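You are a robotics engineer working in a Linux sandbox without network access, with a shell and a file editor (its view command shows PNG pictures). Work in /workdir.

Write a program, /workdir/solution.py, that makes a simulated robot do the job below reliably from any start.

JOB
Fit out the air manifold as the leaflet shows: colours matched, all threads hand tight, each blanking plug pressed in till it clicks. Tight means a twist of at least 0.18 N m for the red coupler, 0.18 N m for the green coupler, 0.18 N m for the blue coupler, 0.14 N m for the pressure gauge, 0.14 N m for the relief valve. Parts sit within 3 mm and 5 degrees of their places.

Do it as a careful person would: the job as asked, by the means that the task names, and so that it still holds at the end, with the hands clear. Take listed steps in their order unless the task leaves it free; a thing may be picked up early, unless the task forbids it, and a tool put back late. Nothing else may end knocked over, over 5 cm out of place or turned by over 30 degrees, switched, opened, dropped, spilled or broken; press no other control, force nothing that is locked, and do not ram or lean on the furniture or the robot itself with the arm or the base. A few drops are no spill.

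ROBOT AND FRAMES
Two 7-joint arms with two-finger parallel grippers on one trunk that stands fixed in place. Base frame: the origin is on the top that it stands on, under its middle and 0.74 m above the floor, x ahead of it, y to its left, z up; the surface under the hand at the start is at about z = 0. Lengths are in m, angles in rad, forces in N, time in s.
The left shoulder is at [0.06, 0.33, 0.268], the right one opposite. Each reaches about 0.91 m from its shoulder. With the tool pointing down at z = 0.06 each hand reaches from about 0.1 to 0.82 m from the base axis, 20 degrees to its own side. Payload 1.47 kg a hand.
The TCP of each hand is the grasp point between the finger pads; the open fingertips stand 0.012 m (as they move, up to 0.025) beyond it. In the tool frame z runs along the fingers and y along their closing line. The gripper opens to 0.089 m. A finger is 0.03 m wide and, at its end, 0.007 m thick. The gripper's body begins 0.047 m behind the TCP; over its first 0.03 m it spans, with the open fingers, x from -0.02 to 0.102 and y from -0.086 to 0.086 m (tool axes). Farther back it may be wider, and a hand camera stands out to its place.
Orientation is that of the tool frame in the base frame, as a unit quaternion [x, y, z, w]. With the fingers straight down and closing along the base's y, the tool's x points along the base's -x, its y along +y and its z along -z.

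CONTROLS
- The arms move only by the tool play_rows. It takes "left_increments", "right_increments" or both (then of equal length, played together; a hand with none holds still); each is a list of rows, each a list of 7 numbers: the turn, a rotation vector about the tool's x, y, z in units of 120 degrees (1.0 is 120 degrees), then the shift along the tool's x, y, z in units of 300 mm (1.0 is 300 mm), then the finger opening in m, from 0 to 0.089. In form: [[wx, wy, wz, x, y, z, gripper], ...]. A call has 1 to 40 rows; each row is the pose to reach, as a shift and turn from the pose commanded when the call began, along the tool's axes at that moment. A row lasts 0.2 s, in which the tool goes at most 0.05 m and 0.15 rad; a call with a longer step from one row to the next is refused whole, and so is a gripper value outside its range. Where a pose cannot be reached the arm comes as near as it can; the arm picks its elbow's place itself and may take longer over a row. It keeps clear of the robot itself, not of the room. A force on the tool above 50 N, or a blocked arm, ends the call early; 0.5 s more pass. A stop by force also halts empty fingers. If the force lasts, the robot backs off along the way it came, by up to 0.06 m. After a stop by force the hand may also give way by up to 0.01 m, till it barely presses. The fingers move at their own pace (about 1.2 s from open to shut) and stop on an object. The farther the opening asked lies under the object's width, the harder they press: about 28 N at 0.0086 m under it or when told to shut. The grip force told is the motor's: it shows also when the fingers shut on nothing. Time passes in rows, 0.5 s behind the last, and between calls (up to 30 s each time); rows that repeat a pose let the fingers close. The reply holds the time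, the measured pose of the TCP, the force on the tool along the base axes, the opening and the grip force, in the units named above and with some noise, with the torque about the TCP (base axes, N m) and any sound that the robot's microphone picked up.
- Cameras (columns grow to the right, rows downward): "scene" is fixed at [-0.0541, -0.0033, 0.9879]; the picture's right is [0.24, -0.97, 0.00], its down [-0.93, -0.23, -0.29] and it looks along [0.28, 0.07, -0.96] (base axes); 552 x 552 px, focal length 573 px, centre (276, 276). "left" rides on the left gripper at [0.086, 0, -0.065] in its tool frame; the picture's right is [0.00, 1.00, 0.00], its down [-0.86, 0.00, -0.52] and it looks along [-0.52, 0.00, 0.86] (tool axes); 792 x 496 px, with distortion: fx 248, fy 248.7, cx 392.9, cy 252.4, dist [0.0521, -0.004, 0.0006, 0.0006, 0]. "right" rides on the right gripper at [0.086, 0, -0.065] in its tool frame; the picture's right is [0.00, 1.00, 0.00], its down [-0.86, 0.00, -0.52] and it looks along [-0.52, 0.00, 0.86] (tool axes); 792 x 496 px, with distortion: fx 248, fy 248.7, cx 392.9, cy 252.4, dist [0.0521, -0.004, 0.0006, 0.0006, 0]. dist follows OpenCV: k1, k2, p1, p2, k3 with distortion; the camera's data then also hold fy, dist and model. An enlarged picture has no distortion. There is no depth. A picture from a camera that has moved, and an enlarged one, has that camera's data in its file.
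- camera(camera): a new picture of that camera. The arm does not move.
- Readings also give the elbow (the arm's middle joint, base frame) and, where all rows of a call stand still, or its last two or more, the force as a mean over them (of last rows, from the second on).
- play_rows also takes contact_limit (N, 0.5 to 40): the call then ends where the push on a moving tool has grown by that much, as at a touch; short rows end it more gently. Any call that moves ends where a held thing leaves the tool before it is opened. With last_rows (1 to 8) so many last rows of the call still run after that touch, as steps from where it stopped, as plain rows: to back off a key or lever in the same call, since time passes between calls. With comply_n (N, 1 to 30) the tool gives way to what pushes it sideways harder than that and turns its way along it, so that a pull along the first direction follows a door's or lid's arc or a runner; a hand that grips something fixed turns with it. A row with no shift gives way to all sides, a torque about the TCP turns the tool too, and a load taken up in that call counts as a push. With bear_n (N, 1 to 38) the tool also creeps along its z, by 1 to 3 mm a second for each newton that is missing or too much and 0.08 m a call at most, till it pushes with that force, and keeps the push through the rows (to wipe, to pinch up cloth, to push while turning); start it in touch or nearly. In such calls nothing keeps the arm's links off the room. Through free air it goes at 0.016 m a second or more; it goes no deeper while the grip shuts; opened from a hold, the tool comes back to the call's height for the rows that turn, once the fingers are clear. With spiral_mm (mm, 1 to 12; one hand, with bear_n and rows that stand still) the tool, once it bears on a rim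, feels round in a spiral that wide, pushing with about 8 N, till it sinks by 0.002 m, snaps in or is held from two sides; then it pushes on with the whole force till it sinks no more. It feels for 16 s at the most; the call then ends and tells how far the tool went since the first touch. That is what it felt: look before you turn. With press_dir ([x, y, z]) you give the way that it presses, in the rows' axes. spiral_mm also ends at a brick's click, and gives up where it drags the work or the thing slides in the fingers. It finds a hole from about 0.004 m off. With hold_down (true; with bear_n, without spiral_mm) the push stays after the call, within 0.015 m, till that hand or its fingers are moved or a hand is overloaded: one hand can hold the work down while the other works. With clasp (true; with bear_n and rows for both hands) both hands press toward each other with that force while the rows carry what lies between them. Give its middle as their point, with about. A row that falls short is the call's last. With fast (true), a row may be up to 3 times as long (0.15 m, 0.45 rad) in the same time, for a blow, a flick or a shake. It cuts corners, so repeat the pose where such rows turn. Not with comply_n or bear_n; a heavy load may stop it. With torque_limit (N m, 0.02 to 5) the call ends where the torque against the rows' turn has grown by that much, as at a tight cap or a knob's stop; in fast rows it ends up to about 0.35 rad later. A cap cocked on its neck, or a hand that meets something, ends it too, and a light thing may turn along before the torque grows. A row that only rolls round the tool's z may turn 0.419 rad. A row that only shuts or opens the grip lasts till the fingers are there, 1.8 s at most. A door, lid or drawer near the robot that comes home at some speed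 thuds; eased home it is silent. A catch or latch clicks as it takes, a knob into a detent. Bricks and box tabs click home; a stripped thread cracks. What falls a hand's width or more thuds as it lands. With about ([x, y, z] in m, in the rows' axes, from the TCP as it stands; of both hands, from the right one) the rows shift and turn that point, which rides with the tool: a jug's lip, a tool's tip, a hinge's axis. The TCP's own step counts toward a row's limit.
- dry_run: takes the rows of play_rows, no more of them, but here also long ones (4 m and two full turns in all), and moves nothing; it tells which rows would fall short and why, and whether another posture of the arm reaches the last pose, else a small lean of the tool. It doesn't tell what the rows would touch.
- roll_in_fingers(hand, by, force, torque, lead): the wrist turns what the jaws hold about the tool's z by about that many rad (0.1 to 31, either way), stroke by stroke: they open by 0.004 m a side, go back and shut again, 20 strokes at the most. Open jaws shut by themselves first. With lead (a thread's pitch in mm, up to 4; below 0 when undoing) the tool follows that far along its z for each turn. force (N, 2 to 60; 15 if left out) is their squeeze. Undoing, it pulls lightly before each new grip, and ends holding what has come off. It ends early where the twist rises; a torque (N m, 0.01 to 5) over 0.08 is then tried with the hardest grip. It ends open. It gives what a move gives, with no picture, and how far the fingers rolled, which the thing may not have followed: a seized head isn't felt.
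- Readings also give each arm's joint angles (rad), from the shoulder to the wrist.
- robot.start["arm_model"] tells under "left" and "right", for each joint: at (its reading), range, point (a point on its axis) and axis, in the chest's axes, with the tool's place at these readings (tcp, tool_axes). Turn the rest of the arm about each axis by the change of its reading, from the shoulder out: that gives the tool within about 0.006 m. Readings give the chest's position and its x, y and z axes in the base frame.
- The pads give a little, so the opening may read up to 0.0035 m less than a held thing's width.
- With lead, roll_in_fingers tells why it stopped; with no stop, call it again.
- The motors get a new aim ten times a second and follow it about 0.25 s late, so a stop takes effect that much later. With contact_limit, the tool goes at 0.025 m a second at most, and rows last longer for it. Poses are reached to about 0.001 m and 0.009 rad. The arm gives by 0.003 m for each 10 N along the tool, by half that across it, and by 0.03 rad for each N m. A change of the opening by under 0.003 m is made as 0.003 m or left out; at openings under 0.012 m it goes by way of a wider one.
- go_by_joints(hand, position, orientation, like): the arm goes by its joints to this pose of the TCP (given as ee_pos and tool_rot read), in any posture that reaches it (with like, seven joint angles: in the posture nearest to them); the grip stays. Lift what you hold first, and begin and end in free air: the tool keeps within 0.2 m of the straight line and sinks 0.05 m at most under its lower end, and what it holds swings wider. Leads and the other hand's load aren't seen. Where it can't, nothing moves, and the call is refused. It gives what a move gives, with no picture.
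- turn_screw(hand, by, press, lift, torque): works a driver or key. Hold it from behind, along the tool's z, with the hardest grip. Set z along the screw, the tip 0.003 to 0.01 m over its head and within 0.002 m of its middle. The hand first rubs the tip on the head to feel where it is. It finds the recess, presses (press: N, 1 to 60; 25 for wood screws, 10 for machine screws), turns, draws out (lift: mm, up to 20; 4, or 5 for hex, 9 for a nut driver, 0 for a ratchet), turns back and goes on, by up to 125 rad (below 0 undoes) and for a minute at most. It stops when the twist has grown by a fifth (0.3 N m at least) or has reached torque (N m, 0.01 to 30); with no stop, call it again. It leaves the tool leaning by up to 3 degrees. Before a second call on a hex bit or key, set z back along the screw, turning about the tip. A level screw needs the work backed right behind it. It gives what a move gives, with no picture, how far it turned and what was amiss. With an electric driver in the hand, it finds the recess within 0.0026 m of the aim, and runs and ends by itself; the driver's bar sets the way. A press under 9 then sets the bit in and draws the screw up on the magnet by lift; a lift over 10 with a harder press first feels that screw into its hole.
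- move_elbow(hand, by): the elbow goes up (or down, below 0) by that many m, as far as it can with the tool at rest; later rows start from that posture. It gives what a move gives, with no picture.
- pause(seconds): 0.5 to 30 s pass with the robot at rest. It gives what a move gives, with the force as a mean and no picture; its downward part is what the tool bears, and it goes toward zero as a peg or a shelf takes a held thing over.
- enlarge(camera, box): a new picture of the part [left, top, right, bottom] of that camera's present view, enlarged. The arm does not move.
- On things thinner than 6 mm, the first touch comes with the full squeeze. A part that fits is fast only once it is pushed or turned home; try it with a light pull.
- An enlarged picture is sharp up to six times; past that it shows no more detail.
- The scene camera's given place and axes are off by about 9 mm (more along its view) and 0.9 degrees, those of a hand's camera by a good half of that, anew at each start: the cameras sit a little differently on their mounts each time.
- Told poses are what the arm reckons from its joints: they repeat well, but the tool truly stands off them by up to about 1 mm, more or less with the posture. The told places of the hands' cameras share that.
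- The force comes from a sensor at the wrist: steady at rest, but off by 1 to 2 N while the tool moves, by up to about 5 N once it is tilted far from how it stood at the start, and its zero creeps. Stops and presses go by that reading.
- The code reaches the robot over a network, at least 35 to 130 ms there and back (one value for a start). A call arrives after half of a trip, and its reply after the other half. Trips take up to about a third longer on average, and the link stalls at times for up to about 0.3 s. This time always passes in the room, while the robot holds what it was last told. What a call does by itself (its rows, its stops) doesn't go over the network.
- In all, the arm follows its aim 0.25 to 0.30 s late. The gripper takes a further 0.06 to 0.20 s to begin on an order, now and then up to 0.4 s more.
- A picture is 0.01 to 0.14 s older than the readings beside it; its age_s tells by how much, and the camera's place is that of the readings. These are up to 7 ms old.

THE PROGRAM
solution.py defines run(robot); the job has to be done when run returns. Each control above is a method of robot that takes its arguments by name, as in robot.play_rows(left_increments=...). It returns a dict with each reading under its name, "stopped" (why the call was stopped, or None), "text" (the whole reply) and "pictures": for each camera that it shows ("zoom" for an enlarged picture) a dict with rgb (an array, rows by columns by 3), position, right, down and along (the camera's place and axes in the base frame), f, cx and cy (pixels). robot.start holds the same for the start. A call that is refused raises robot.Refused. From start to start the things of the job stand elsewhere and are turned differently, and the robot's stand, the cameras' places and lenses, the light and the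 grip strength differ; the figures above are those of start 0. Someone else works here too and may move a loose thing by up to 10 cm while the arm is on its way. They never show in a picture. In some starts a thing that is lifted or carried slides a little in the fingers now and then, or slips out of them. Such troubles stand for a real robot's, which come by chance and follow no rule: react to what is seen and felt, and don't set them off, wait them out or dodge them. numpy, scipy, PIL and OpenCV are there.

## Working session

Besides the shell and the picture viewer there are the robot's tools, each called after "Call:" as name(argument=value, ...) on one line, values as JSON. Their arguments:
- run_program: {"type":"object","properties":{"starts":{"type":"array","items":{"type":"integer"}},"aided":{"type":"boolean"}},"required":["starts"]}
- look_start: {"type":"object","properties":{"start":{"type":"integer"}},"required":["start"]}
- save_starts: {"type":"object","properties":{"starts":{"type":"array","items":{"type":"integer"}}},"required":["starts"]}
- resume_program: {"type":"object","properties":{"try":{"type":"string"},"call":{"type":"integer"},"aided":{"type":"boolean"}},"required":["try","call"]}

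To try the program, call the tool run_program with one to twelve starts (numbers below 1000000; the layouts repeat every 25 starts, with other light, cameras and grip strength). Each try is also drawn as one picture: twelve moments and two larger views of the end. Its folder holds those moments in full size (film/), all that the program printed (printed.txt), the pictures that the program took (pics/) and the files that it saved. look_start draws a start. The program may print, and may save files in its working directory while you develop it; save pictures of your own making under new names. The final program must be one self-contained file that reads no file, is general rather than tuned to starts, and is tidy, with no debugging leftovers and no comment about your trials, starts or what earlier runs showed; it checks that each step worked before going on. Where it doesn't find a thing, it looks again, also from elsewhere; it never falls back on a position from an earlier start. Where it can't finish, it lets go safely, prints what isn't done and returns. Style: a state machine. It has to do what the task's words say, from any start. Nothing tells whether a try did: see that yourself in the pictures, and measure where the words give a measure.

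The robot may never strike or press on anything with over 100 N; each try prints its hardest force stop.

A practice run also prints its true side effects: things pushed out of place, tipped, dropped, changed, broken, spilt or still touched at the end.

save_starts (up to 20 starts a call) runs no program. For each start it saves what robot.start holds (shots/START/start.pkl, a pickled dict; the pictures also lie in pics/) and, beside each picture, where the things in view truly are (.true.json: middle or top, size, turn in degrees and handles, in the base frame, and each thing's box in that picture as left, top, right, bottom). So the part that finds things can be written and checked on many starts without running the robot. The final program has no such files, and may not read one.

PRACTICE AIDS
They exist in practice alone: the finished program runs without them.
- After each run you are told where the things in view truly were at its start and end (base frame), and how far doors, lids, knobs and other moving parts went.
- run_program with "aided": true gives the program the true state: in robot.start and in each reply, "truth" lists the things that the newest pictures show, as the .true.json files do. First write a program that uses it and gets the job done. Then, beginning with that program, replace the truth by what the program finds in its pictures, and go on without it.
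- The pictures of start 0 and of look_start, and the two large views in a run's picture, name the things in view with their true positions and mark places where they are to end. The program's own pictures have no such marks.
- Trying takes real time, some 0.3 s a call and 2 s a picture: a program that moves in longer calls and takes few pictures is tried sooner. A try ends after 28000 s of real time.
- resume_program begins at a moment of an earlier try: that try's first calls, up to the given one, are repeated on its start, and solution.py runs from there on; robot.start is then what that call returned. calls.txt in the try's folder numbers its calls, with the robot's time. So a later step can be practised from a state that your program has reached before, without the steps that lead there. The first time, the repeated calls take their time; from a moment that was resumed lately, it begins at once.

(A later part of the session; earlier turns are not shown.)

```bash
cd /workdir; cat src/60_job.py
```

```text
# ---------------------------------------------------------------- the job

MOST_ATTEMPTS = 20
HEIGHT_TOLERANCE = 0.0025
SEARCH_PASSES = ((0.0, 0.0), (0.5, 0.1), (0.0, -0.1))


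class State(Enum):
    ORIENT = auto()
    CALIBRATE = auto()
    SURVEY = auto()
    CHOOSE = auto()
    SEARCH = auto()
    EXAMINE = auto()
    GRASP = auto()
    CARRY = auto()
    SET_DOWN = auto()
    SEAT = auto()
    APPROACH = auto()
    TIGHTEN = auto()
    LOOSEN = auto()
    PRESS = auto()
    CHECK = auto()
    RECOVER = auto()
    FINISH = auto()
    END = auto()


@dataclass
class Hunt:
    """A search under way: its passes to come, the cells left in this one, and sightings to examine."""
    passes: list = field(default_factory=lambda: list(SEARCH_PASSES))
    depth: float = 0.0
    cells: list = field(default_factory=list)
    leads: list = field(default_factory=list)


class Job:
    """The state machine; each state is a method that gives the next state."""

    def __init__(self, robot):
        self.robot = robot
        readings = dict(robot.start)
        self.arms = {side: Arm(robot, side, readings) for side in SIDES}
        self.bench = Bench()
        self.planner = Planner({side: arm.chain for side, arm in self.arms.items()}, self.bench)
        self.steps = ([Step(RING, colour) for colour in COLOURS] + [Step(COUPLER, colour) for colour in COLOURS]
                      + [Step(GAUGE, "gauge"), Step(VALVE, "valve")] + [Step(PLUG, colour) for colour in COLOURS])
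        self.step = self.plan = self.arm = self.station = self.failed = None
        self.held = self.doubtful = self.mouth = None
        self.attempts = self.misses = 0
        self.hunt, self.last_seen = Hunt(), {}

    def run(self):
        state = State.ORIENT
        while state is not State.END:
            try:
                state = getattr(self, state.name.lower())()
            except Setback as setback:
                print(f"{self.step or state.name.lower()}: {setback}")
                self.attempts += 1
                self.failed = self.failed if state is State.RECOVER else state
                state = State.RECOVER if self.attempts <= MOST_ATTEMPTS else State.FINISH

    # ------------------------------------------------------------ getting about

    def other(self, arm):
        return self.arms[SIDES[arm.side == "left"]]

    def stations(self, points, opening=WIDE_OPEN, sides=SIDES, **options):
        stations = [station for side, point in product(sides, points)
                    for station in self.planner.stations(side, point, opening, self.arms[side].joints, **options)]
        return sorted(stations, key=cost_of)

    def follow_route(self, arm, goal):
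        loaded = self.held is not None and arm is self.arm
        route = self.planner.route(arm.side, arm.joints, goal, arm.opening, self.other(arm).balls(), loaded)
        for joints in route or ():
            arm.swing(joints)
        return route is not None

    def make_way(self, arm, *stations, gap=0.06):
        """Parks the other arm if it stands in the way of these stations."""
        idle = self.other(arm)
        tops = [arm.joints] + [station.postures[0] for station in stations]
        postures = np.vstack([self.planner.leg(*pair) for pair in zip(tops, tops[1:])]
                             + [station.postures for station in stations])
        balls = arm.chain.balls(postures, WIDE_OPEN)[:, arm.chain.links >= 3].reshape(-1, 3)
        radii = np.tile(arm.chain.radii[arm.chain.links >= 3], len(postures))
        centres, own = (values[idle.chain.links >= 3] for values in idle.balls())
        if ball_gaps(centres[None], own, balls, radii)[0] < gap:
            for joints in self.planner.parking(idle.side, idle.joints, idle.opening, (balls, radii))[:4]:
                if self.follow_route(idle, joints):
                    break

    def travel(self, station, opening=None):
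        """Brings the station's arm to its top, with the fingers at this opening, and gives that arm."""
        self.station, self.arm = station, self.arms[station.side]
        if opening and opening != self.arm.opening:
            self.arm.grip(opening)
        for gap in (0.06, 0.14):
            self.make_way(self.arm, station, gap=gap)
            if self.follow_route(self.arm, station.postures[0]):
                return self.arm
        raise Setback(f"no free way for the {station.side} arm")

    def rise(self, arm):
        """Takes a hand straight up out of the work and on to travelling height."""
        here = arm.aim[0]
        if here[2] < TRAVEL_HEIGHT - 0.005:
            top = self.planner.clear_of_shoulders(at_height(here, TRAVEL_HEIGHT), 0.165)
            arm.glide(at_height(here, min(here[2] + 0.055, TRAVEL_HEIGHT)), top, pace=0.02)

    def over_mouth(self, height):
        """Where the TCP has to be for the held part's top to stand over the port at this height."""
        return at_height(self.mouth, height) - self.station.axes @ self.held.top

    def let_go(self):
        """Opens the fingers and gives the part as it was left."""
        part = self.held.out_of(self.arm.position, self.arm.axes)
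        self.held = None
        self.arm.grip(self.plan.width + 0.012)
        return part

    # ------------------------------------------------------------ looking

    def look_out_over(self, point, cells=()):
        """Brings a hand high over the point, turned so that it sees most cells; gives its arm or None."""
        point = self.planner.clear_of_shoulders(at_height(point, LOOKOUT_HEIGHT), 0.24)

        def cost(station):
            view = self.arms[station.side].expected_view(point, station.axes)
            return station.cost - 0.7 * sum(overlooks(view, cell) for cell in cells)

        stations = self.stations([point])[:100]
        return self.travel(min(stations, key=cost), WIDE_OPEN) if stations else None

    def look_over(self, cells, depth=0.0):
        """Pictures the first cell and those near it, notes their upright parts and strikes them off the list."""
        group = [cell for cell in cells if norm(cell - cells[0]) < 1.5 * CELL]
        arm = self.look_out_over(np.mean(group, axis=0) + depth * self.bench.manifold.back, group)
        seen = [bool(arm) and overlooks(arm.expected_view(), cell) for cell in cells]
        pictures = [(cell, arm.look_closely(cell, 0.75 * CELL)) for cell in compress(cells, seen)]
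        for cell, view in pictures:
            self.bench.renew(cell, find_parts(view, cell))
        cells[:] = list(compress(cells, np.logical_not(seen))) if pictures else cells[1:]
        return pictures

    def cells_round(self, middle, rings, shift=0.0):
        """The cells of the table in so many rings round the middle, the nearest first."""
        offsets = (np.arange(-rings, rings + 1) + shift) * CELL
        cells = [at_height(middle + [x, y, 0], 0.03) for x, y in product(offsets, offsets)]
        cells = [cell for cell in cells if -0.3 < self.bench.depth(cell) < 0.36 and cell[0] > -0.06
                 and norm(cell - self.bench.manifold.middle) < 0.75]
        return sorted(cells, key=lambda cell: norm(cell - middle))

    def sight(self, rims, near, reach, **options):
        return find_rims(self.arm.look_closely(near, reach + rims[0][0] + 0.008), rims, near, reach, **options)

    def places_taken(self):
        return ([part.middle for part in self.bench.loose]
                + [self.bench.manifold.stud(step.port) for step in self.steps if step.done and step.port != self.step.port])

    def doubt(self, part):
        """Has a part examined that may not lie as was thought."""
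        self.bench.forget(part)
        self.doubtful = part
        self.last_seen[part.kind, part.colour] = part.middle
        return State.EXAMINE

    def doubt_port(self):
        return self.doubt(self.step.part_at(at_height(self.bench.manifold.stud(self.step.port), self.step.kind.seated)))

    def next_on_port(self):
        """What is to be done with the step's part, now that it stands on its port under an upright hand."""
        kind = self.step.kind
        if kind.twist:
            return State.LOOSEN if self.step.fast else State.TIGHTEN
        return State.PRESS if kind is PLUG else State.CHECK

    # ------------------------------------------------------------ states that look

    def orient(self):
        """Finds the manifold."""
        for arm in self.arms.values():
            arm.glide(at_height(arm.position, max(arm.position[2], LOOKOUT_HEIGHT)))
        for picture in self.robot.start["pictures"].values():
            self.bench.manifold = self.bench.manifold or find_manifold(View(picture))
        spots = [np.array([x, y, 0]) for x in (0.27, 0.15, 0.4) for y in (0.15, -0.15, 0.4, -0.4)]
        for spot in ([self.bench.manifold.middle] if self.bench.manifold else []) + spots:
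            arm = self.look_out_over(spot)
            manifold = arm and find_manifold(arm.look())
            if manifold:
                self.bench.manifold = manifold
                return State.CALIBRATE
        return State.CALIBRATE if self.bench.manifold else State.FINISH

    def calibrate(self):
        """Finds how the next hand's camera sits on its mount, from the bare studs."""
        arm = next((arm for arm in self.arms.values() if not arm.mount.any()), None)
        if arm is None:
            return State.SURVEY
        manifold = self.bench.manifold
        spots = [at_height(manifold.spot(along, depth), 0.11) for along, depth in product(PORTS.values(), (0, 0.05))]
        spots.sort(key=lambda spot: abs(norm(at_height(spot, 0) - arm.chain.foot) - 0.32))
        stations = self.stations(spots[:6], sides=[arm.side], roll=1.2)
        if not stations:
            raise Setback(f"the {arm.side} hand does not reach the manifold")
        self.travel(stations[0], WIDE_OPEN)
        spot = self.station.places[-1]
        ports = sorted(PORTS, key=lambda port: norm(manifold.stud(port) - spot))[:3]
        aside = 0.06 * unit(at_height(spot, 0) - arm.chain.foot) + 0.04 * UP
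        sightings, mount, fitted, agreeing = [], arm.mount, manifold, 0
        for shift, turn in ((0.07 * UP, 0), (0.07 * UP, -1.1), (0, -1.1), (0, 0), (0, 1.1), (aside, 0)):
            arm.glide(spot + shift, axes=tool_down(self.station.yaw + turn))
            reach = 0.014 if agreeing >= 5 else 0.028
            for port in ports:
                view = arm.look_closely(fitted.stud(port), reach + 0.008, mount)
                seen = find_rims(view, STUD_RIMS, fitted.stud(port), reach, material="brass")
                if seen is not None:
                    sightings.append((view, port, view.project(seen)))
            if len(sightings) >= 3:
                mount, fitted, agreeing = fit_mount(sightings, manifold)
        self.rise(arm)
        if agreeing < 10:
            raise Setback(f"the {arm.side} camera's sightings of the studs do not agree")
        arm.mount, self.bench.manifold = mount, fitted
        return State.CALIBRATE

    def survey(self):
        """Looks over the table at both ends of the manifold, where the boards lie."""
        for along in (0.3, -0.29):
            cells = self.cells_round(self.bench.manifold.spot(along, 0.06), 1)
            while cells:
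                self.look_over(cells)
        return State.CHOOSE

    def search(self):
        """Looks for the step's part, outward from where it was last seen; later passes look from elsewhere."""
        step, hunt, manifold = self.step, self.hunt, self.bench.manifold
        if self.bench.parts_for(step):
            return State.CHOOSE
        if hunt.leads:
            self.doubtful = hunt.leads.pop().part
            return State.EXAMINE
        if not hunt.cells:
            if not hunt.passes:
                return State.FINISH
            shift, hunt.depth = hunt.passes.pop(0)
            hunt.cells = self.cells_round(self.last_seen.get((step.kind, step.colour), manifold.middle), 8, shift)
        for cell, view in self.look_over(hunt.cells, hunt.depth):
            for height in (0.003, MANIFOLD_TOP)[:1 + manifold.covers(cell, CELL / 2)]:
                hunt.leads.append(find_stray(view, step.part_at(cell), at_height(cell, height), self.places_taken()))
        hunt.leads = sorted((lead for lead in hunt.leads if lead.is_good), key=lambda lead: lead.score)
        return State.SEARCH

    def examine(self):
        """Measures from two sides how the doubtful part lies, if it is there."""
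        step, part, manifold = self.step, self.doubtful, self.bench.manifold
        spots = [self.planner.clear_of_shoulders(at_height(part.middle - depth * manifold.back, 0.175), 0.2)
                 for depth in (0, 0.07)]
        stations = self.stations(spots[:1], roll=0.9)
        if not stations or stations[0].room < 0:
            stations = sorted(stations + self.stations(spots[1:], roll=0.9), key=cost_of)
        if not stations:
            return State.SEARCH
        arm, views = self.travel(stations[0], WIDE_OPEN), []
        for turn in (-0.8, 0.8):
            arm.glide(self.station.places[-1], axes=tool_down(self.station.yaw + turn))
            views.append(arm.look_closely(part.middle, 0.055))
        self.rise(arm)
        heights = [0.003] + [RING.stored - RING.length] * (part.kind is RING)
        heights += [MANIFOLD_TOP, part.kind.seated - part.kind.length] * manifold.covers(part.middle, 0.03)
        part = all(views) and measure(views, part, heights, self.places_taken())
        if not part:
            return State.SEARCH
        self.hunt = Hunt()
        if (part.tilt < 0.2 and norm((part.middle - manifold.stud(step.port))[:2]) < 0.004
                and part.top[2] < step.kind.seated + HEIGHT_TOLERANCE):
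            self.bench.port_tops[step.port] = max(step.kind.seated, step.mouth)
            step.done = (step.fast or step.kind is RING) and part.top[2] < step.kind.fitted + HEIGHT_TOLERANCE
            return State.CHOOSE if step.done else State.APPROACH
        step.fast = False
        self.bench.note(part)
        return State.CHOOSE

    # ------------------------------------------------------------ states that work

    def choose(self):
        """Takes the next step of the leaflet, and plans how its part gets to the port."""
        step = next((step for step in self.steps if not step.done), None)
        if step is not self.step:
            self.step, self.attempts, self.hunt, self.planner.spurned = step, 0, Hunt(), []
        self.attempts += 1
        if step is None or self.attempts > MOST_ATTEMPTS:
            return State.FINISH
        parts = self.bench.parts_for(step)
        if not parts:
            return State.SEARCH
        part = max(parts, key=lambda part: part.top @ self.bench.manifold.along)
        self.plan = Chooser(self.planner, self.arms, step).best(part)
        if self.plan is None:
            print(f"{step}: no hand can take the part where it seems to lie")
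            return State.FINISH if part.measured else self.doubt(part)
        return State.GRASP

    def grasp(self):
        """Comes down over the part, makes sure of its place and takes it."""
        plan, kind = self.plan, self.step.kind
        part, goal = plan.part, plan.pick.places[-1]
        self.make_way(self.arms[plan.pick.side], plan.pick, plan.place)
        arm = self.travel(plan.pick, plan.opening)
        if part.measured:
            arm.glide(*plan.pick.places[1:3], axes=plan.pick.axes, contact_limit=8)
        else:
            far = near = self.sight(kind.rims, part.top, 0.012)
            if far is not None:
                arm.glide(at_height(goal + far - part.top, far[2] + 0.044), axes=plan.pick.axes)
                near = self.sight(kind.rims, far, 0.005)
            if near is None or norm(near - far) > 0.002:
                self.rise(arm)
                return self.doubt(part)
            part, goal = part.moved(near - part.top), goal + near - part.top
            arm.glide(at_height(goal, arm.aim[0][2] - 0.004))
        grazes = part.measured and goal[2] - fingertip_depth(np.zeros(3), plan.pick.lean) < support_of(part) + 0.002
        if arm.feel_along(goal - 0.002 * grazes * UP, 5, pace=0.003):
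            if arm.position[2] > goal[2] + 0.003:
                raise Setback("the fingers met something on the way down")
            arm.glide(arm.position + 0.001 * UP)
        arm.grip(plan.width - (0.003 if kind is RING else 0.011))
        if not arm.holds(plan.width):
            raise Setback("the fingers did not close on the part")
        self.held, self.misses, self.hunt = part.into(at_height(goal, arm.position[2]), plan.pick.axes), 0, Hunt()
        self.bench.take(plan.part)
        arm.glide(arm.aim[0] + 0.02 * UP, pace=0.005)
        self.rise(arm)
        return State.CARRY

    def carry(self):
        """Brings the part over its port, and sights the port and the part in the fingers."""
        step, kind = self.step, self.step.kind
        arm = self.travel(self.plan.place)
        if not self.plan.to_port:
            return State.SET_DOWN
        self.mouth = at_height(self.bench.manifold.stud(step.port), step.mouth)
        arm.glide(self.over_mouth(step.mouth + kind.length + 0.025), axes=self.station.axes)
        seen = self.sight(COUPLER.rims if kind is PLUG else STUD_RIMS, self.mouth, 0.003, material="brass")
        self.mouth = self.mouth if seen is None else seen
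        part = self.held.out_of(arm.position, arm.axes)
        found = measure_held(arm.look_closely(part.middle, 0.04), part, arm.axes[:, 1])
        if not arm.holds(self.plan.width):
            raise Setback("the part is not in the fingers")
        slide = (found.part.top - part.top) @ arm.axes * [1, 0, 1]
        if found.score > 0.35 and norm(slide) > 0.0018:
            self.held = self.held.moved(slide)
        return State.SEAT

    def set_down(self):
        """Lowers the part onto its rest until it touches, and lets go."""
        arm, goal = self.arm, self.station.places[-1]
        arm.glide(*self.station.places[1:3], axes=self.station.axes, contact_limit=8)
        if not arm.feel_along(goal - 0.015 * UP, 3) or arm.position[2] > goal[2] + 0.015:
            raise Setback("the table is not felt under the part")
        part = self.let_go()
        self.rise(arm)
        return self.doubt(part)

    def seat(self):
        """Lowers the part onto its stud or into its coupler, feeling for the way in."""
        step, kind, arm = self.step, self.step.kind, self.arm
        goal, on_rim = self.over_mouth(kind.seated), self.over_mouth(step.mouth + kind.length)
        entered = on_rim[2] - min(0.005, 0.65 * (on_rim[2] - goal[2]))
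        arm.glide(on_rim + 0.005 * UP, pace=0.01, contact_limit=8)
        arm.feel_along(goal - 0.003 * UP, 7)
        if arm.position[2] > entered:
            reply = arm.play(arm.still(10), bear_n=10, spiral_mm=5, press_dir=(-UP @ arm.aim[1]).tolist())
            if arm.position[2] > entered + 0.002 * ("sank" in reply["text"]):
                raise Setback("the part does not go down on its port")
        self.let_go()
        self.bench.port_tops[step.port] = max(kind.seated, step.mouth)
        if not self.station.lean:
            return self.next_on_port()
        self.rise(arm)
        return State.APPROACH

    def approach(self):
        """Brings an upright, empty hand over the part that stands on its port."""
        step, kind = self.step, self.step.kind
        stud = self.bench.manifold.stud(step.port)
        reach = kind.beyond - kind.waist if kind.twist else FINGERTIP if kind is PLUG else 0.05
        stations = self.stations([at_height(stud, kind.seated + reach)], kind.width + 0.014, roll=0.5 * bool(kind.twist))
        if not stations:
            raise Setback("no hand can stand upright over the port")
        arm = self.travel(stations[0], kind.width + 0.014)
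        arm.glide(at_height(stud, kind.seated + 0.05), axes=self.station.axes)
        seen = self.sight(kind.rims, at_height(stud, kind.seated), 0.003) if kind.twist else None
        self.mouth = at_height(stud if seen is None or norm((seen - stud)[:2]) > 0.0018 else seen, step.mouth)
        return self.next_on_port()

    def roll(self, way):
        """Turns the part on its stud, in or out, until the turning ends by itself; gives the last reply."""
        kind, arm = self.step.kind, self.arm
        arm.glide(at_height(self.mouth, kind.seated - kind.waist + kind.beyond), contact_limit=8)
        for _ in range(5):
            reply = arm.command("roll_in_fingers", hand=arm.side, by=31 * way, lead=THREAD_PITCH_MM * way,
                                torque=kind.twist * (1 if way > 0 else 2))
            arm.aim_here()
            if reply["stopped"]:
                return reply
        raise Setback("the turning comes to no end")

    def tighten(self):
        """Rolls the seated part down its thread until the twist is reached."""
        reply = self.roll(1)
        if "twist" not in reply["text"]:
            raise Setback(f"the turning was stopped: {reply['stopped']}")
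        self.step.fast = True
        return State.CHECK

    def loosen(self):
        """Undoes a thread that came tight too early, and sets the part on its stud anew."""
        arm = self.arm
        self.roll(-1)
        arm.feel_along(arm.aim[0] - 0.006 * UP, 5)
        arm.grip(self.step.kind.width + 0.012)
        self.step.fast = False
        self.attempts += 2
        return State.TIGHTEN if self.attempts <= MOST_ATTEMPTS else State.FINISH

    def press(self):
        """Pushes the plug home with the closed fingertips, no harder than it takes."""
        arm = self.arm
        top = at_height(self.mouth, PLUG.seated + FINGERTIP)
        arm.glide(at_height(arm.aim[0], top[2] + 0.012), top + 0.012 * UP)
        arm.grip(0.0)
        arm.sounds.clear()
        arm.feel_along(top - 0.004 * UP, 4)
        for force in (20, 26, 32, 38, 38):
            if not arm.sounds:
                arm.bear(force)
        if not arm.sounds:
            arm.feel_along(arm.aim[0] - 0.0025 * UP, 7, pace=0.0003)
        arm.back_off(0.025)
        self.step.fast = self.step.fast or bool(arm.sounds)
        if not self.step.fast:
            raise Setback("the plug does not click")
        return State.CHECK

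    def check(self):
        """Looks whether the part stands at its fitted height on its port."""
        kind, arm = self.step.kind, self.arm
        top = at_height(self.mouth, kind.fitted)
        arm.glide(at_height(arm.aim[0], top[2] + 0.05))
        if arm.opening < 0.03:
            arm.grip(0.04)
        view = arm.look_closely(top, 0.018 + kind.width / 2)
        seen = find_rims(view, kind.rims[::-1] if kind is RING else kind.rims, top, 0.008, least=0.4)
        self.rise(arm)
        part = seen is not None and identify(view, kind, seen)
        if not part or part.colour != self.step.colour:
            return self.doubt_port()
        ray = unit(seen - view.position)
        proud = ray[2] * ((top - seen)[:2] @ ray[:2]) / (ray[:2] @ ray[:2])
        if abs(proud) > HEIGHT_TOLERANCE or abs(np.cross(unit(ray * [1, 1, 0]), top - seen)[2]) > 0.002:
            return self.doubt_port()
        self.step.done = True
        return State.CHOOSE

    # ------------------------------------------------------------ states that put things right

    def recover(self):
        """Gets the working hand clear after a setback, and decides where to take the work up again."""
        arm, failed = self.arm, self.failed
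        if self.held:
            self.robot.pause(seconds=2)
            arm.grip(arm.opening)
            if not arm.holds(self.plan.width):
                part = self.let_go()
                self.rise(arm)
                return self.doubt(part.laid(at_height(part.middle, 0), 0))
        self.planner.spurned += [self.station] if self.station else []
        if self.held:
            self.rise(arm)
            self.misses += 1
            if self.misses >= 2 or not self.plan.to_port:
                self.plan = Chooser(self.planner, self.arms, self.step).aside(self.plan, self.held) or self.plan
            return State.CARRY
        if failed in (State.GRASP, State.SEAT, State.TIGHTEN, State.LOOSEN):
            arm.grip(self.step.kind.width + 0.012 if failed is not State.GRASP else self.plan.opening)
        for arm in self.arms.values():
            self.rise(arm)
        if failed in (State.GRASP, State.SET_DOWN):
            return self.doubt(self.plan.part)
        if failed in (State.SEAT, State.APPROACH, State.TIGHTEN, State.LOOSEN, State.PRESS, State.CHECK):
            return self.doubt_port()
        return failed

    def finish(self):
        """Sets down what is held, takes the hands clear and tells what is not done."""
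        try:
            if self.held:
                self.arm.feel_along(at_height(self.arm.aim[0], 0.01), 4)
                self.let_go()
            for arm in self.arms.values():
                if arm.position[2] < TRAVEL_HEIGHT - 0.005:
                    arm.grip(max(arm.opening, min(arm.width + 0.012, WIDE_OPEN)))
                self.rise(arm)
        except Setback as setback:
            print(f"the hands are not clear: {setback}")
        for step in self.steps:
            if not step.done:
                print(f"not done: {step}")
        return State.END


def run(robot):
    Job(robot).run()
```

```bash
cd /workdir; cat src/40_plan.py src/45_transfer.py
```

```text
# ---------------------------------------------------------------- postures and routes

TRAVEL_HEIGHT, LOOKOUT_HEIGHT = 0.195, 0.34
SELF_GAP = 0.023


def ball_gaps(centres, radii, others, other_radii):
    """For each posture, the least gap between its balls and the other balls."""
    others = np.broadcast_to(others, centres.shape[:1] + others.shape[-2:])
    squares = ((centres ** 2).sum(-1)[:, :, None] + (others ** 2).sum(-1)[:, None]
               - 2 * centres @ others.transpose(0, 2, 1))
    return (np.sqrt(np.maximum(squares, 0)) - radii[:, None] - other_radii).min((1, 2))


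def cost_of(choice):
    return choice.cost


def is_flipped(joints):
    """Close to its own foot an arm only reaches down with the wrist turned over."""
    return np.abs(joints[..., 4]) > np.pi / 2


@dataclass
class Station:
    """A way to bring one hand down to a point: the tool's turn, and its places and postures from the top down."""
    side: str
    cost: float
    yaw: float
    lean: float
    places: np.ndarray
    postures: np.ndarray
    room: float

    @property
    def axes(self):
        return tool_down(self.yaw, self.lean)

    @property
    def flipped(self):
        return bool(is_flipped(self.postures[0]))

    def is_like(self, other):
        return (self.side == other.side and abs(self.lean - other.lean) < 0.2 and abs(wrap(self.yaw - other.yaw)) < 0.5
                and norm(self.places[-1] - other.places[-1]) < 0.03)


class Planner:
    """Chooses postures and routes that keep clear of the robot itself and of what was seen.

    Stations like those in spurned, at which something went wrong, are taken last.
    """

    def __init__(self, chains, bench):
        self.chains, self.bench = chains, bench
        self.spurned = []

    def gaps(self, side, joints, opening, skip=None):
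        """How much room each posture has to spare, the fingers and the other arm's moving links aside."""
        chain = self.chains[side]
        other = self.chains[SIDES[side == "left"]]
        balls = chain.balls(joints, opening)[:, :-FINGER_BALLS]
        radii, links = chain.radii[:-FINGER_BALLS], chain.links[:-FINGER_BALLS]
        moving, outer, inner = links >= 2, links >= 5, links <= 2
        column = ARM_BALLS[(ARM_BALLS[:, 0] <= 1) & (ARM_BALLS[:, 2] == 0), 1:]
        fixed = np.vstack([MAST_BALLS, np.vstack([column, SHOULDER_SWEEP]) + np.r_[other.foot, 0]])
        low = balls[..., 2] - radii
        gaps = [ball_gaps(balls[:, outer], radii[outer], balls[:, inner], radii[inner]) - SELF_GAP,
                ball_gaps(balls[:, moving], radii[moving], fixed[:, :3], fixed[:, 3]) - SELF_GAP,
                low[:, (links >= 3) & (links < 7)].min(1) - 0.05,
                low[:, links == 7].min(1) - 0.008,
                (self.bench.room_to_wall(balls) - radii).min(1)]
        things = self.bench.obstacles(skip)
        if len(things):
            gaps.append(ball_gaps(balls[:, outer], radii[outer], things[:, :3], things[:, 3]) - 0.001)
        return np.min(gaps, axis=0)

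    def finger_gaps(self, places, turns, opening, skip):
        """How much room the open fingers have at each of these poses."""
        balls = np.array([[x, side * (opening / 2 + radius), z, radius] for side, x, (z, radius)
                          in product((-1, 1), (-.01, 0, .01), ((.02, .005), (.008, .006), (-.01, .01)))])
        things = self.bench.obstacles(skip)
        if not len(things):
            return np.ones(len(places))
        centres = places[:, None] + np.einsum("nij,kj->nki", turns, balls[:, :3])
        return ball_gaps(centres, balls[:, 3], things[:, :3], things[:, 3])

    def room_to_leaflet(self, side, joints, opening):
        chain = self.chains[side]
        return (self.bench.room_to_leaflet(chain.balls(joints, opening)) - chain.radii)[:, chain.links >= 3].min(1)

    def slack(self, side, joints):
        limits = self.chains[side].limits
        return np.minimum(joints - limits[:, 0], limits[:, 1] - joints)

    def seeds(self, side, position):
        chain = self.chains[side]
        turn = chain.mirror[1] * azimuth(position - chain.foot)
        plain = [[turn + s, -0.5, -s, 2.5, -s / 2, 1.1, 0] for s in (0, -0.6, 0.6)]
        flipped = [[turn + s, -0.5, -0.8 * s, 2.7, 2.7, -0.9, 0] for s in (0.6, 1.0, 1.4)]
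        return np.array(plain + flipped)

    def postures(self, side, position, turns):
        """Postures for each of the tool's turns, and the index of the turn that each serves."""
        chain = self.chains[side]
        seeds = self.seeds(side, position)
        index = np.repeat(np.arange(len(turns)), len(seeds))
        joints, axes = np.tile(seeds, (len(turns), 1)), turns[index]
        rolled = np.einsum("nji,nj->ni", chain.pose(joints)[1], axes[:, :, 0])
        joints[:, 6] = chain.mirror[1] * azimuth(rolled)
        joints, solved = chain.solve(position, axes, joints)
        joints[:, 6] = wrap(joints[:, 6])
        solved &= ~is_flipped(joints) | ((joints[:, 4] > 0) & (joints[:, 5] < 0))
        solved &= is_flipped(joints) | (joints[:, 5] > 0) | (axes[:, 2, 2] > -0.8)
        return joints[solved], index[solved]

    def clear_of_shoulders(self, point, room):
        """The point, moved out level until it lies ahead of both shoulders and the mast, and that far from them."""
        point = np.maximum(point, [0.1, -np.inf, -np.inf])
        for foot in [chain.foot for chain in self.chains.values()] + [np.zeros(3)]:
            away = at_height(point, 0) - foot
            point = point + unit(away) * max(0.0, room - norm(away))
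        return point

    def stations(self, side, point, opening, now, lean=0.0, hold=np.zeros(3), roll=0.0, yaws=ALL_YAWS):
        """All ways to bring the spot hold, given in the tool's axes, down to the point; the best first."""
        chain = self.chains[side]
        turns = np.array([tool_down(yaw, lean) for yaw in yaws])
        top = self.clear_of_shoulders(at_height(point, max(point[2], TRAVEL_HEIGHT)), 0.165)
        joints, index = self.postures(side, top, turns)
        if not len(joints):
            return []
        goal = point - turns[index] @ hold
        over = goal + np.clip(top[2] - goal[:, 2:], 0, 0.05) * UP
        places = np.stack([np.broadcast_to(top, goal.shape), (top + over) / 2, over, goal], 1)
        postures, fits = [joints], np.ones(len(joints), bool)
        for k in (1, 2, 3):
            joints, solved = chain.solve(places[:, k], turns[index], joints, rounds=8)
            postures.append(joints)
            fits &= solved
        postures += [joints + turn * np.eye(7)[6] for turn in (-roll, -roll / 2, roll / 2, roll) if turn]
        postures = np.stack(postures, 1)
        flat = postures.reshape(-1, 7)
        gaps = self.gaps(side, flat, opening, point).reshape(len(postures), -1).min(1)
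        room = self.room_to_leaflet(side, flat, opening).reshape(len(postures), -1).min(1)
        slack = self.slack(side, postures).min(1)
        fits &= (gaps > 0) & (slack.min(1) > 0.04) & (np.abs(postures[..., 5]).min(1) > 0.2)
        pinch = np.maximum(0, 0.001 - self.finger_gaps(goal, turns[index], opening, point))
        cost = (3 * np.maximum(0, 1 - gaps / 0.02) ** 2 + 25 * np.maximum(0, 0.02 - room) + 3000 * pinch
                + 2 * (np.maximum(0, 1 - slack / [.4, .4, .4, .2, .2, .3, .5]) ** 2).sum(1)
                + 0.3 * np.abs(postures[:, 0, 2]) + 0.04 * np.abs(postures[:, 0] - now).sum(1)
                + 12 * abs(lean) + 3 * is_flipped(joints) + 3 * (is_flipped(joints) != is_flipped(now))
                + 4 * max(0, norm(at_height(point, 0) - chain.foot) - 0.45))
        stations = [Station(side, cost[k], yaws[index[k]], lean, places[k], postures[k], room[k])
                    for k in np.flatnonzero(fits)]
        for station in stations:
            station.cost += 15 * sum(map(station.is_like, self.spurned))
        return sorted(stations, key=cost_of)

    def leg(self, start, goal):
        return np.linspace(start, goal, 2 + int(np.abs(goal - start).max() / 0.1))

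    def route(self, side, start, goal, opening, other_balls, loaded=False):
        """Postures to pass on the way from start to goal, or None."""
        chain = self.chains[side]
        ends = np.array([start, goal])
        least_gap = min(0.004, self.gaps(side, ends, opening).min() - 0.002)
        least_room = min(0.02, self.room_to_leaflet(side, ends, opening).min() - 0.005)
        apart = ball_gaps(chain.balls(ends, opening), chain.radii, *other_balls)
        if apart[1] < SELF_GAP:
            return None
        least_apart = min(0.04, apart.min() - 0.002)
        positions, axes = chain.pose(ends)
        floor = min(positions[:, 2].min(), TRAVEL_HEIGHT) - 0.012
        upright = min(0.9, -axes[:, 2, 2].max() - 0.02) if loaded else -0.5

        def is_free(a, b):
            joints = self.leg(a, b)
            positions, axes = chain.pose(joints)
            return (positions[:, 2].min() > floor and -axes[:, 2, 2].max() > upright
                    and self.room_to_leaflet(side, joints, opening).min() >= least_room
                    and ball_gaps(chain.balls(joints, opening), chain.radii, *other_balls).min() >= least_apart
                    and self.gaps(side, joints, opening).min() >= least_gap)

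        if is_free(start, goal):
            return [goal]
        vias = self.vias(side, {bool(flip) for flip in is_flipped(ends)})
        vias = np.vstack([np.c_[vias[:, :6], np.full(len(vias), roll)]
                          for roll in (start[6], ends[:, 6].mean(), goal[6])])
        vias = vias[(self.gaps(side, vias, opening) > 0.01) & (self.room_to_leaflet(side, vias, opening) > least_room)]
        out, back = norm(vias - start), norm(vias - goal)
        leaves = [k for k in np.argsort(out)[:60] if is_free(start, vias[k])]
        arrives = [k for k in np.argsort(back)[:60] if is_free(vias[k], goal)]
        pairs = sorted(product(leaves, arrives),
                       key=lambda p: out[p[0]] + norm(vias[p[0]] - vias[p[1]]) + back[p[1]] + (p[0] != p[1]))
        for a, b in pairs[:400]:
            if a == b or is_free(vias[a], vias[b]):
                return [vias[a], goal] if a == b else [vias[a], vias[b], goal]
        return None

    def vias(self, side, flips):
        """Roomy postures all round the arm's foot, with the tool pointing down."""
        chain = self.chains[side]
        ring = []
        for flip, reach, height in product(sorted(flips), (0.22, 0.3), (0.22, 0.32, 0.4)):
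            position = chain.foot + [reach, 0, height]
            seed = self.seeds(side, position)[3 * flip]
            joints, solved = chain.solve(position, tool_down(np.pi * flip), seed)
            ring += [joints[0] + turn * np.eye(7)[0] for turn in np.arange(-2.0, 2.01, 0.33) if solved[0]]
        ring = np.array(ring)
        return ring[self.slack(side, ring)[:, :6].min(1) > 0.03]

    def parking(self, side, now, opening, avoid):
        """High postures that leave room for the balls to avoid, the best first."""
        chain = self.chains[side]
        vias = self.vias(side, {bool(is_flipped(now))})
        vias = np.vstack([np.c_[vias[:, :6], np.full(len(vias), roll)] for roll in (now[6], 0)])
        positions = chain.pose(vias)[0]
        vias = vias[(positions[:, 2] > 0.3) & (positions[:, 0] > chain.foot[0])]
        vias = vias[(self.gaps(side, vias, opening) > 0.01) & (self.room_to_leaflet(side, vias, opening) > 0.02)]
        balls = chain.balls(vias, opening).reshape(-1, 1, 3)
        apart = ball_gaps(balls, np.zeros(1), *avoid).reshape(-1, len(chain.radii)) - chain.radii
        return vias[np.argsort(norm(vias - now) + 150 * (np.maximum(0, 0.14 - apart) ** 2).sum(1))]


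# ---------------------------------------------------------------- choosing how to take a part and where to

UPRIGHT_LEANS = (0.0, -0.13, -0.24, -0.33)
FALLEN_LEANS = (0.0, -0.25, -0.4, -0.52, 0.4, 1.05, 1.17)
LEAST_LEAN, MOST_LEAN = -0.56, 1.25
REST_SPOTS = ((0, 0.075), (0, 0.11), (-0.07, 0.09), (0.07, 0.09))


class Grasp(NamedTuple):
    """The tool's lean and possible yaws, how far the part then tilts toward the camera, and its width."""
    lean: float
    yaws: np.ndarray
    tilt: float
    width: float


@dataclass
class Transfer:
    """Takes a part to its port, or to a rest on the table from which it can be taken better."""
    cost: float
    part: Part
    width: float
    opening: float
    pick: Station
    place: Station
    to_port: bool


def grasps(part):
    kind = part.kind
    if part.is_upright:
        return [Grasp(lean, ALL_YAWS, 0.0, kind.width) for lean in UPRIGHT_LEANS]
    toward = azimuth(part.axis)
    ways = [Grasp(lean, [toward + turn] if np.sin(part.tilt) > 0.1 else ALL_YAWS, sign * part.tilt, kind.width)
            for lean in FALLEN_LEANS for sign, turn in ((1, 0), (-1, np.pi))]
    if kind is not RING and abs(part.axis[2]) < 0.1:
        ways.append(Grasp(0.0, [toward - np.pi / 2, toward + np.pi / 2], part.tilt, kind.length))
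    return ways


def support_of(part):
    """The height of what the fingertips would meet beside the part."""
    if part.is_stored:
        return PEG_TOP if part.kind is PLUG else BOARD_TOP
    return part.lowest


def fingertip_depth(spots, lean):
    """How far the lowest fingertip corner lies under spots between the pads."""
    return (FINGER_HALF_WIDTH * abs(np.sin(lean)) + spots[..., 0] * np.sin(lean)
            + (FINGERTIP - spots[..., 2]) * np.cos(lean))


def choose_hold(kind, *limits):
    """The spot between the pads, nearest the usual one, that keeps the fingertips within each (lean, depth)."""
    spots = np.array([[x, 0, z] for x, z in product(np.arange(-20, 21) / 2000, np.arange(16, 49) / 2000)])
    for lean, depth in limits:
        spots = spots[fingertip_depth(spots, lean) <= depth - 0.0009]
    return min(spots, key=lambda spot: norm((spot - [0, 0, kind.beyond]) / [0.015, 1, 0.008]), default=None)


class Chooser:
    """Finds the cheapest transfer for a step."""

    def __init__(self, planner, arms, step):
        self.planner, self.bench, self.arms, self.step = planner, planner.bench, arms, step

    def best(self, part):
        plans = [plan for grasp in grasps(part) for plan in self.to_port(part, grasp)]
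        for toll, progress in ((30, True), (60, False)):
            if all(plan.cost > toll for plan in plans):
                plans += [replace(plan, cost=plan.cost + toll) for grasp in grasps(part)
                          for plan in self.to_rest(part, grasp, progress)]
        return min(plans, key=cost_of, default=None)

    def to_port(self, part, grasp):
        kind, step = part.kind, self.step
        if grasp.width != kind.width:
            return []
        lean = grasp.lean + grasp.tilt
        goal = at_height(self.bench.manifold.stud(step.port), kind.seated - kind.waist)
        entered = max(kind.seated, step.mouth - 0.008 + kind.length) - kind.waist
        floor = step.mouth if kind is PLUG else MANIFOLD_TOP
        return self.transfers(part, grasp, [goal], lean, entered - floor, roll=0.5 if kind.twist and not lean else 0)

    def to_rest(self, part, grasp, progress):
        """Transfers that set the part down more upright than it lay or, without progress, just elsewhere."""
        if progress and (part.is_upright or grasp.width != part.kind.width):
            return []
        tilt = np.sign(grasp.tilt) * np.pi / 2 * (part.tilt > 2.2) if progress else grasp.tilt
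        height = part.laid(np.zeros(3), abs(tilt)).waist[2]
        goals = [at_height(goal, height) for goal in self.free_rests(part)]
        plans = self.transfers(part, grasp, goals, grasp.lean + grasp.tilt - tilt, height)
        return [replace(plan, to_port=False) for plan in plans]

    def free_rests(self, part):
        spots = [self.bench.manifold.spot(*spot) for spot in REST_SPOTS]
        return [spot for spot in spots
                if all(other is part or norm((other.top - spot)[:2]) > 0.06 for other in self.bench.loose)]

    def transfers(self, part, grasp, goals, lean, depth, roll=0.0):
        hold = choose_hold(part.kind, (grasp.lean, part.waist[2] - support_of(part)), (lean, depth))
        if hold is None or not LEAST_LEAN < lean < MOST_LEAN:
            return []
        spot = part.waist if grasp.width == part.kind.width else part.middle
        opening = grasp.width + (0.012 if part.measured else 0.018)
        plans = []
        for side, arm in self.arms.items():
            picks = self.planner.stations(side, spot, opening, arm.joints, grasp.lean, hold, yaws=grasp.yaws)
            if not part.is_stored:
                least_room = min(0, self.bench.room_to_leaflet(spot) - 0.035)
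                picks = [replace(pick, cost=pick.cost + 600 * max(0, least_room - pick.room)) for pick in picks]
            places = [place for goal in (goals if picks else ()) for place
                      in self.planner.stations(side, goal, opening, arm.joints, lean, hold, roll)]
            plans += [Transfer(pick.cost + place.cost + 0.1 * np.linalg.norm(pick.postures[0] - place.postures[0]),
                               part, grasp.width, opening, pick, place, True)
                      for pick, place in product(picks, places) if pick.flipped == place.flipped]
        return sorted(plans, key=cost_of)[:1]

    def aside(self, plan, held):
        """The transfer under way, led to a rest instead of its goal; None if the arm reaches none."""
        arm, lean = self.arms[plan.place.side], plan.place.lean
        part = held.out_of(np.zeros(3), plan.place.axes)
        height = max(part.waist[2] - part.lowest, fingertip_depth(held.waist, lean))
        places = [place for goal in self.free_rests(plan.part) for place in self.planner.stations(
            arm.side, at_height(goal, height), plan.opening, arm.joints, lean, held.waist)
            if place.flipped == plan.place.flipped]
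        return replace(plan, place=min(places, key=cost_of), to_port=False) if places else None
```

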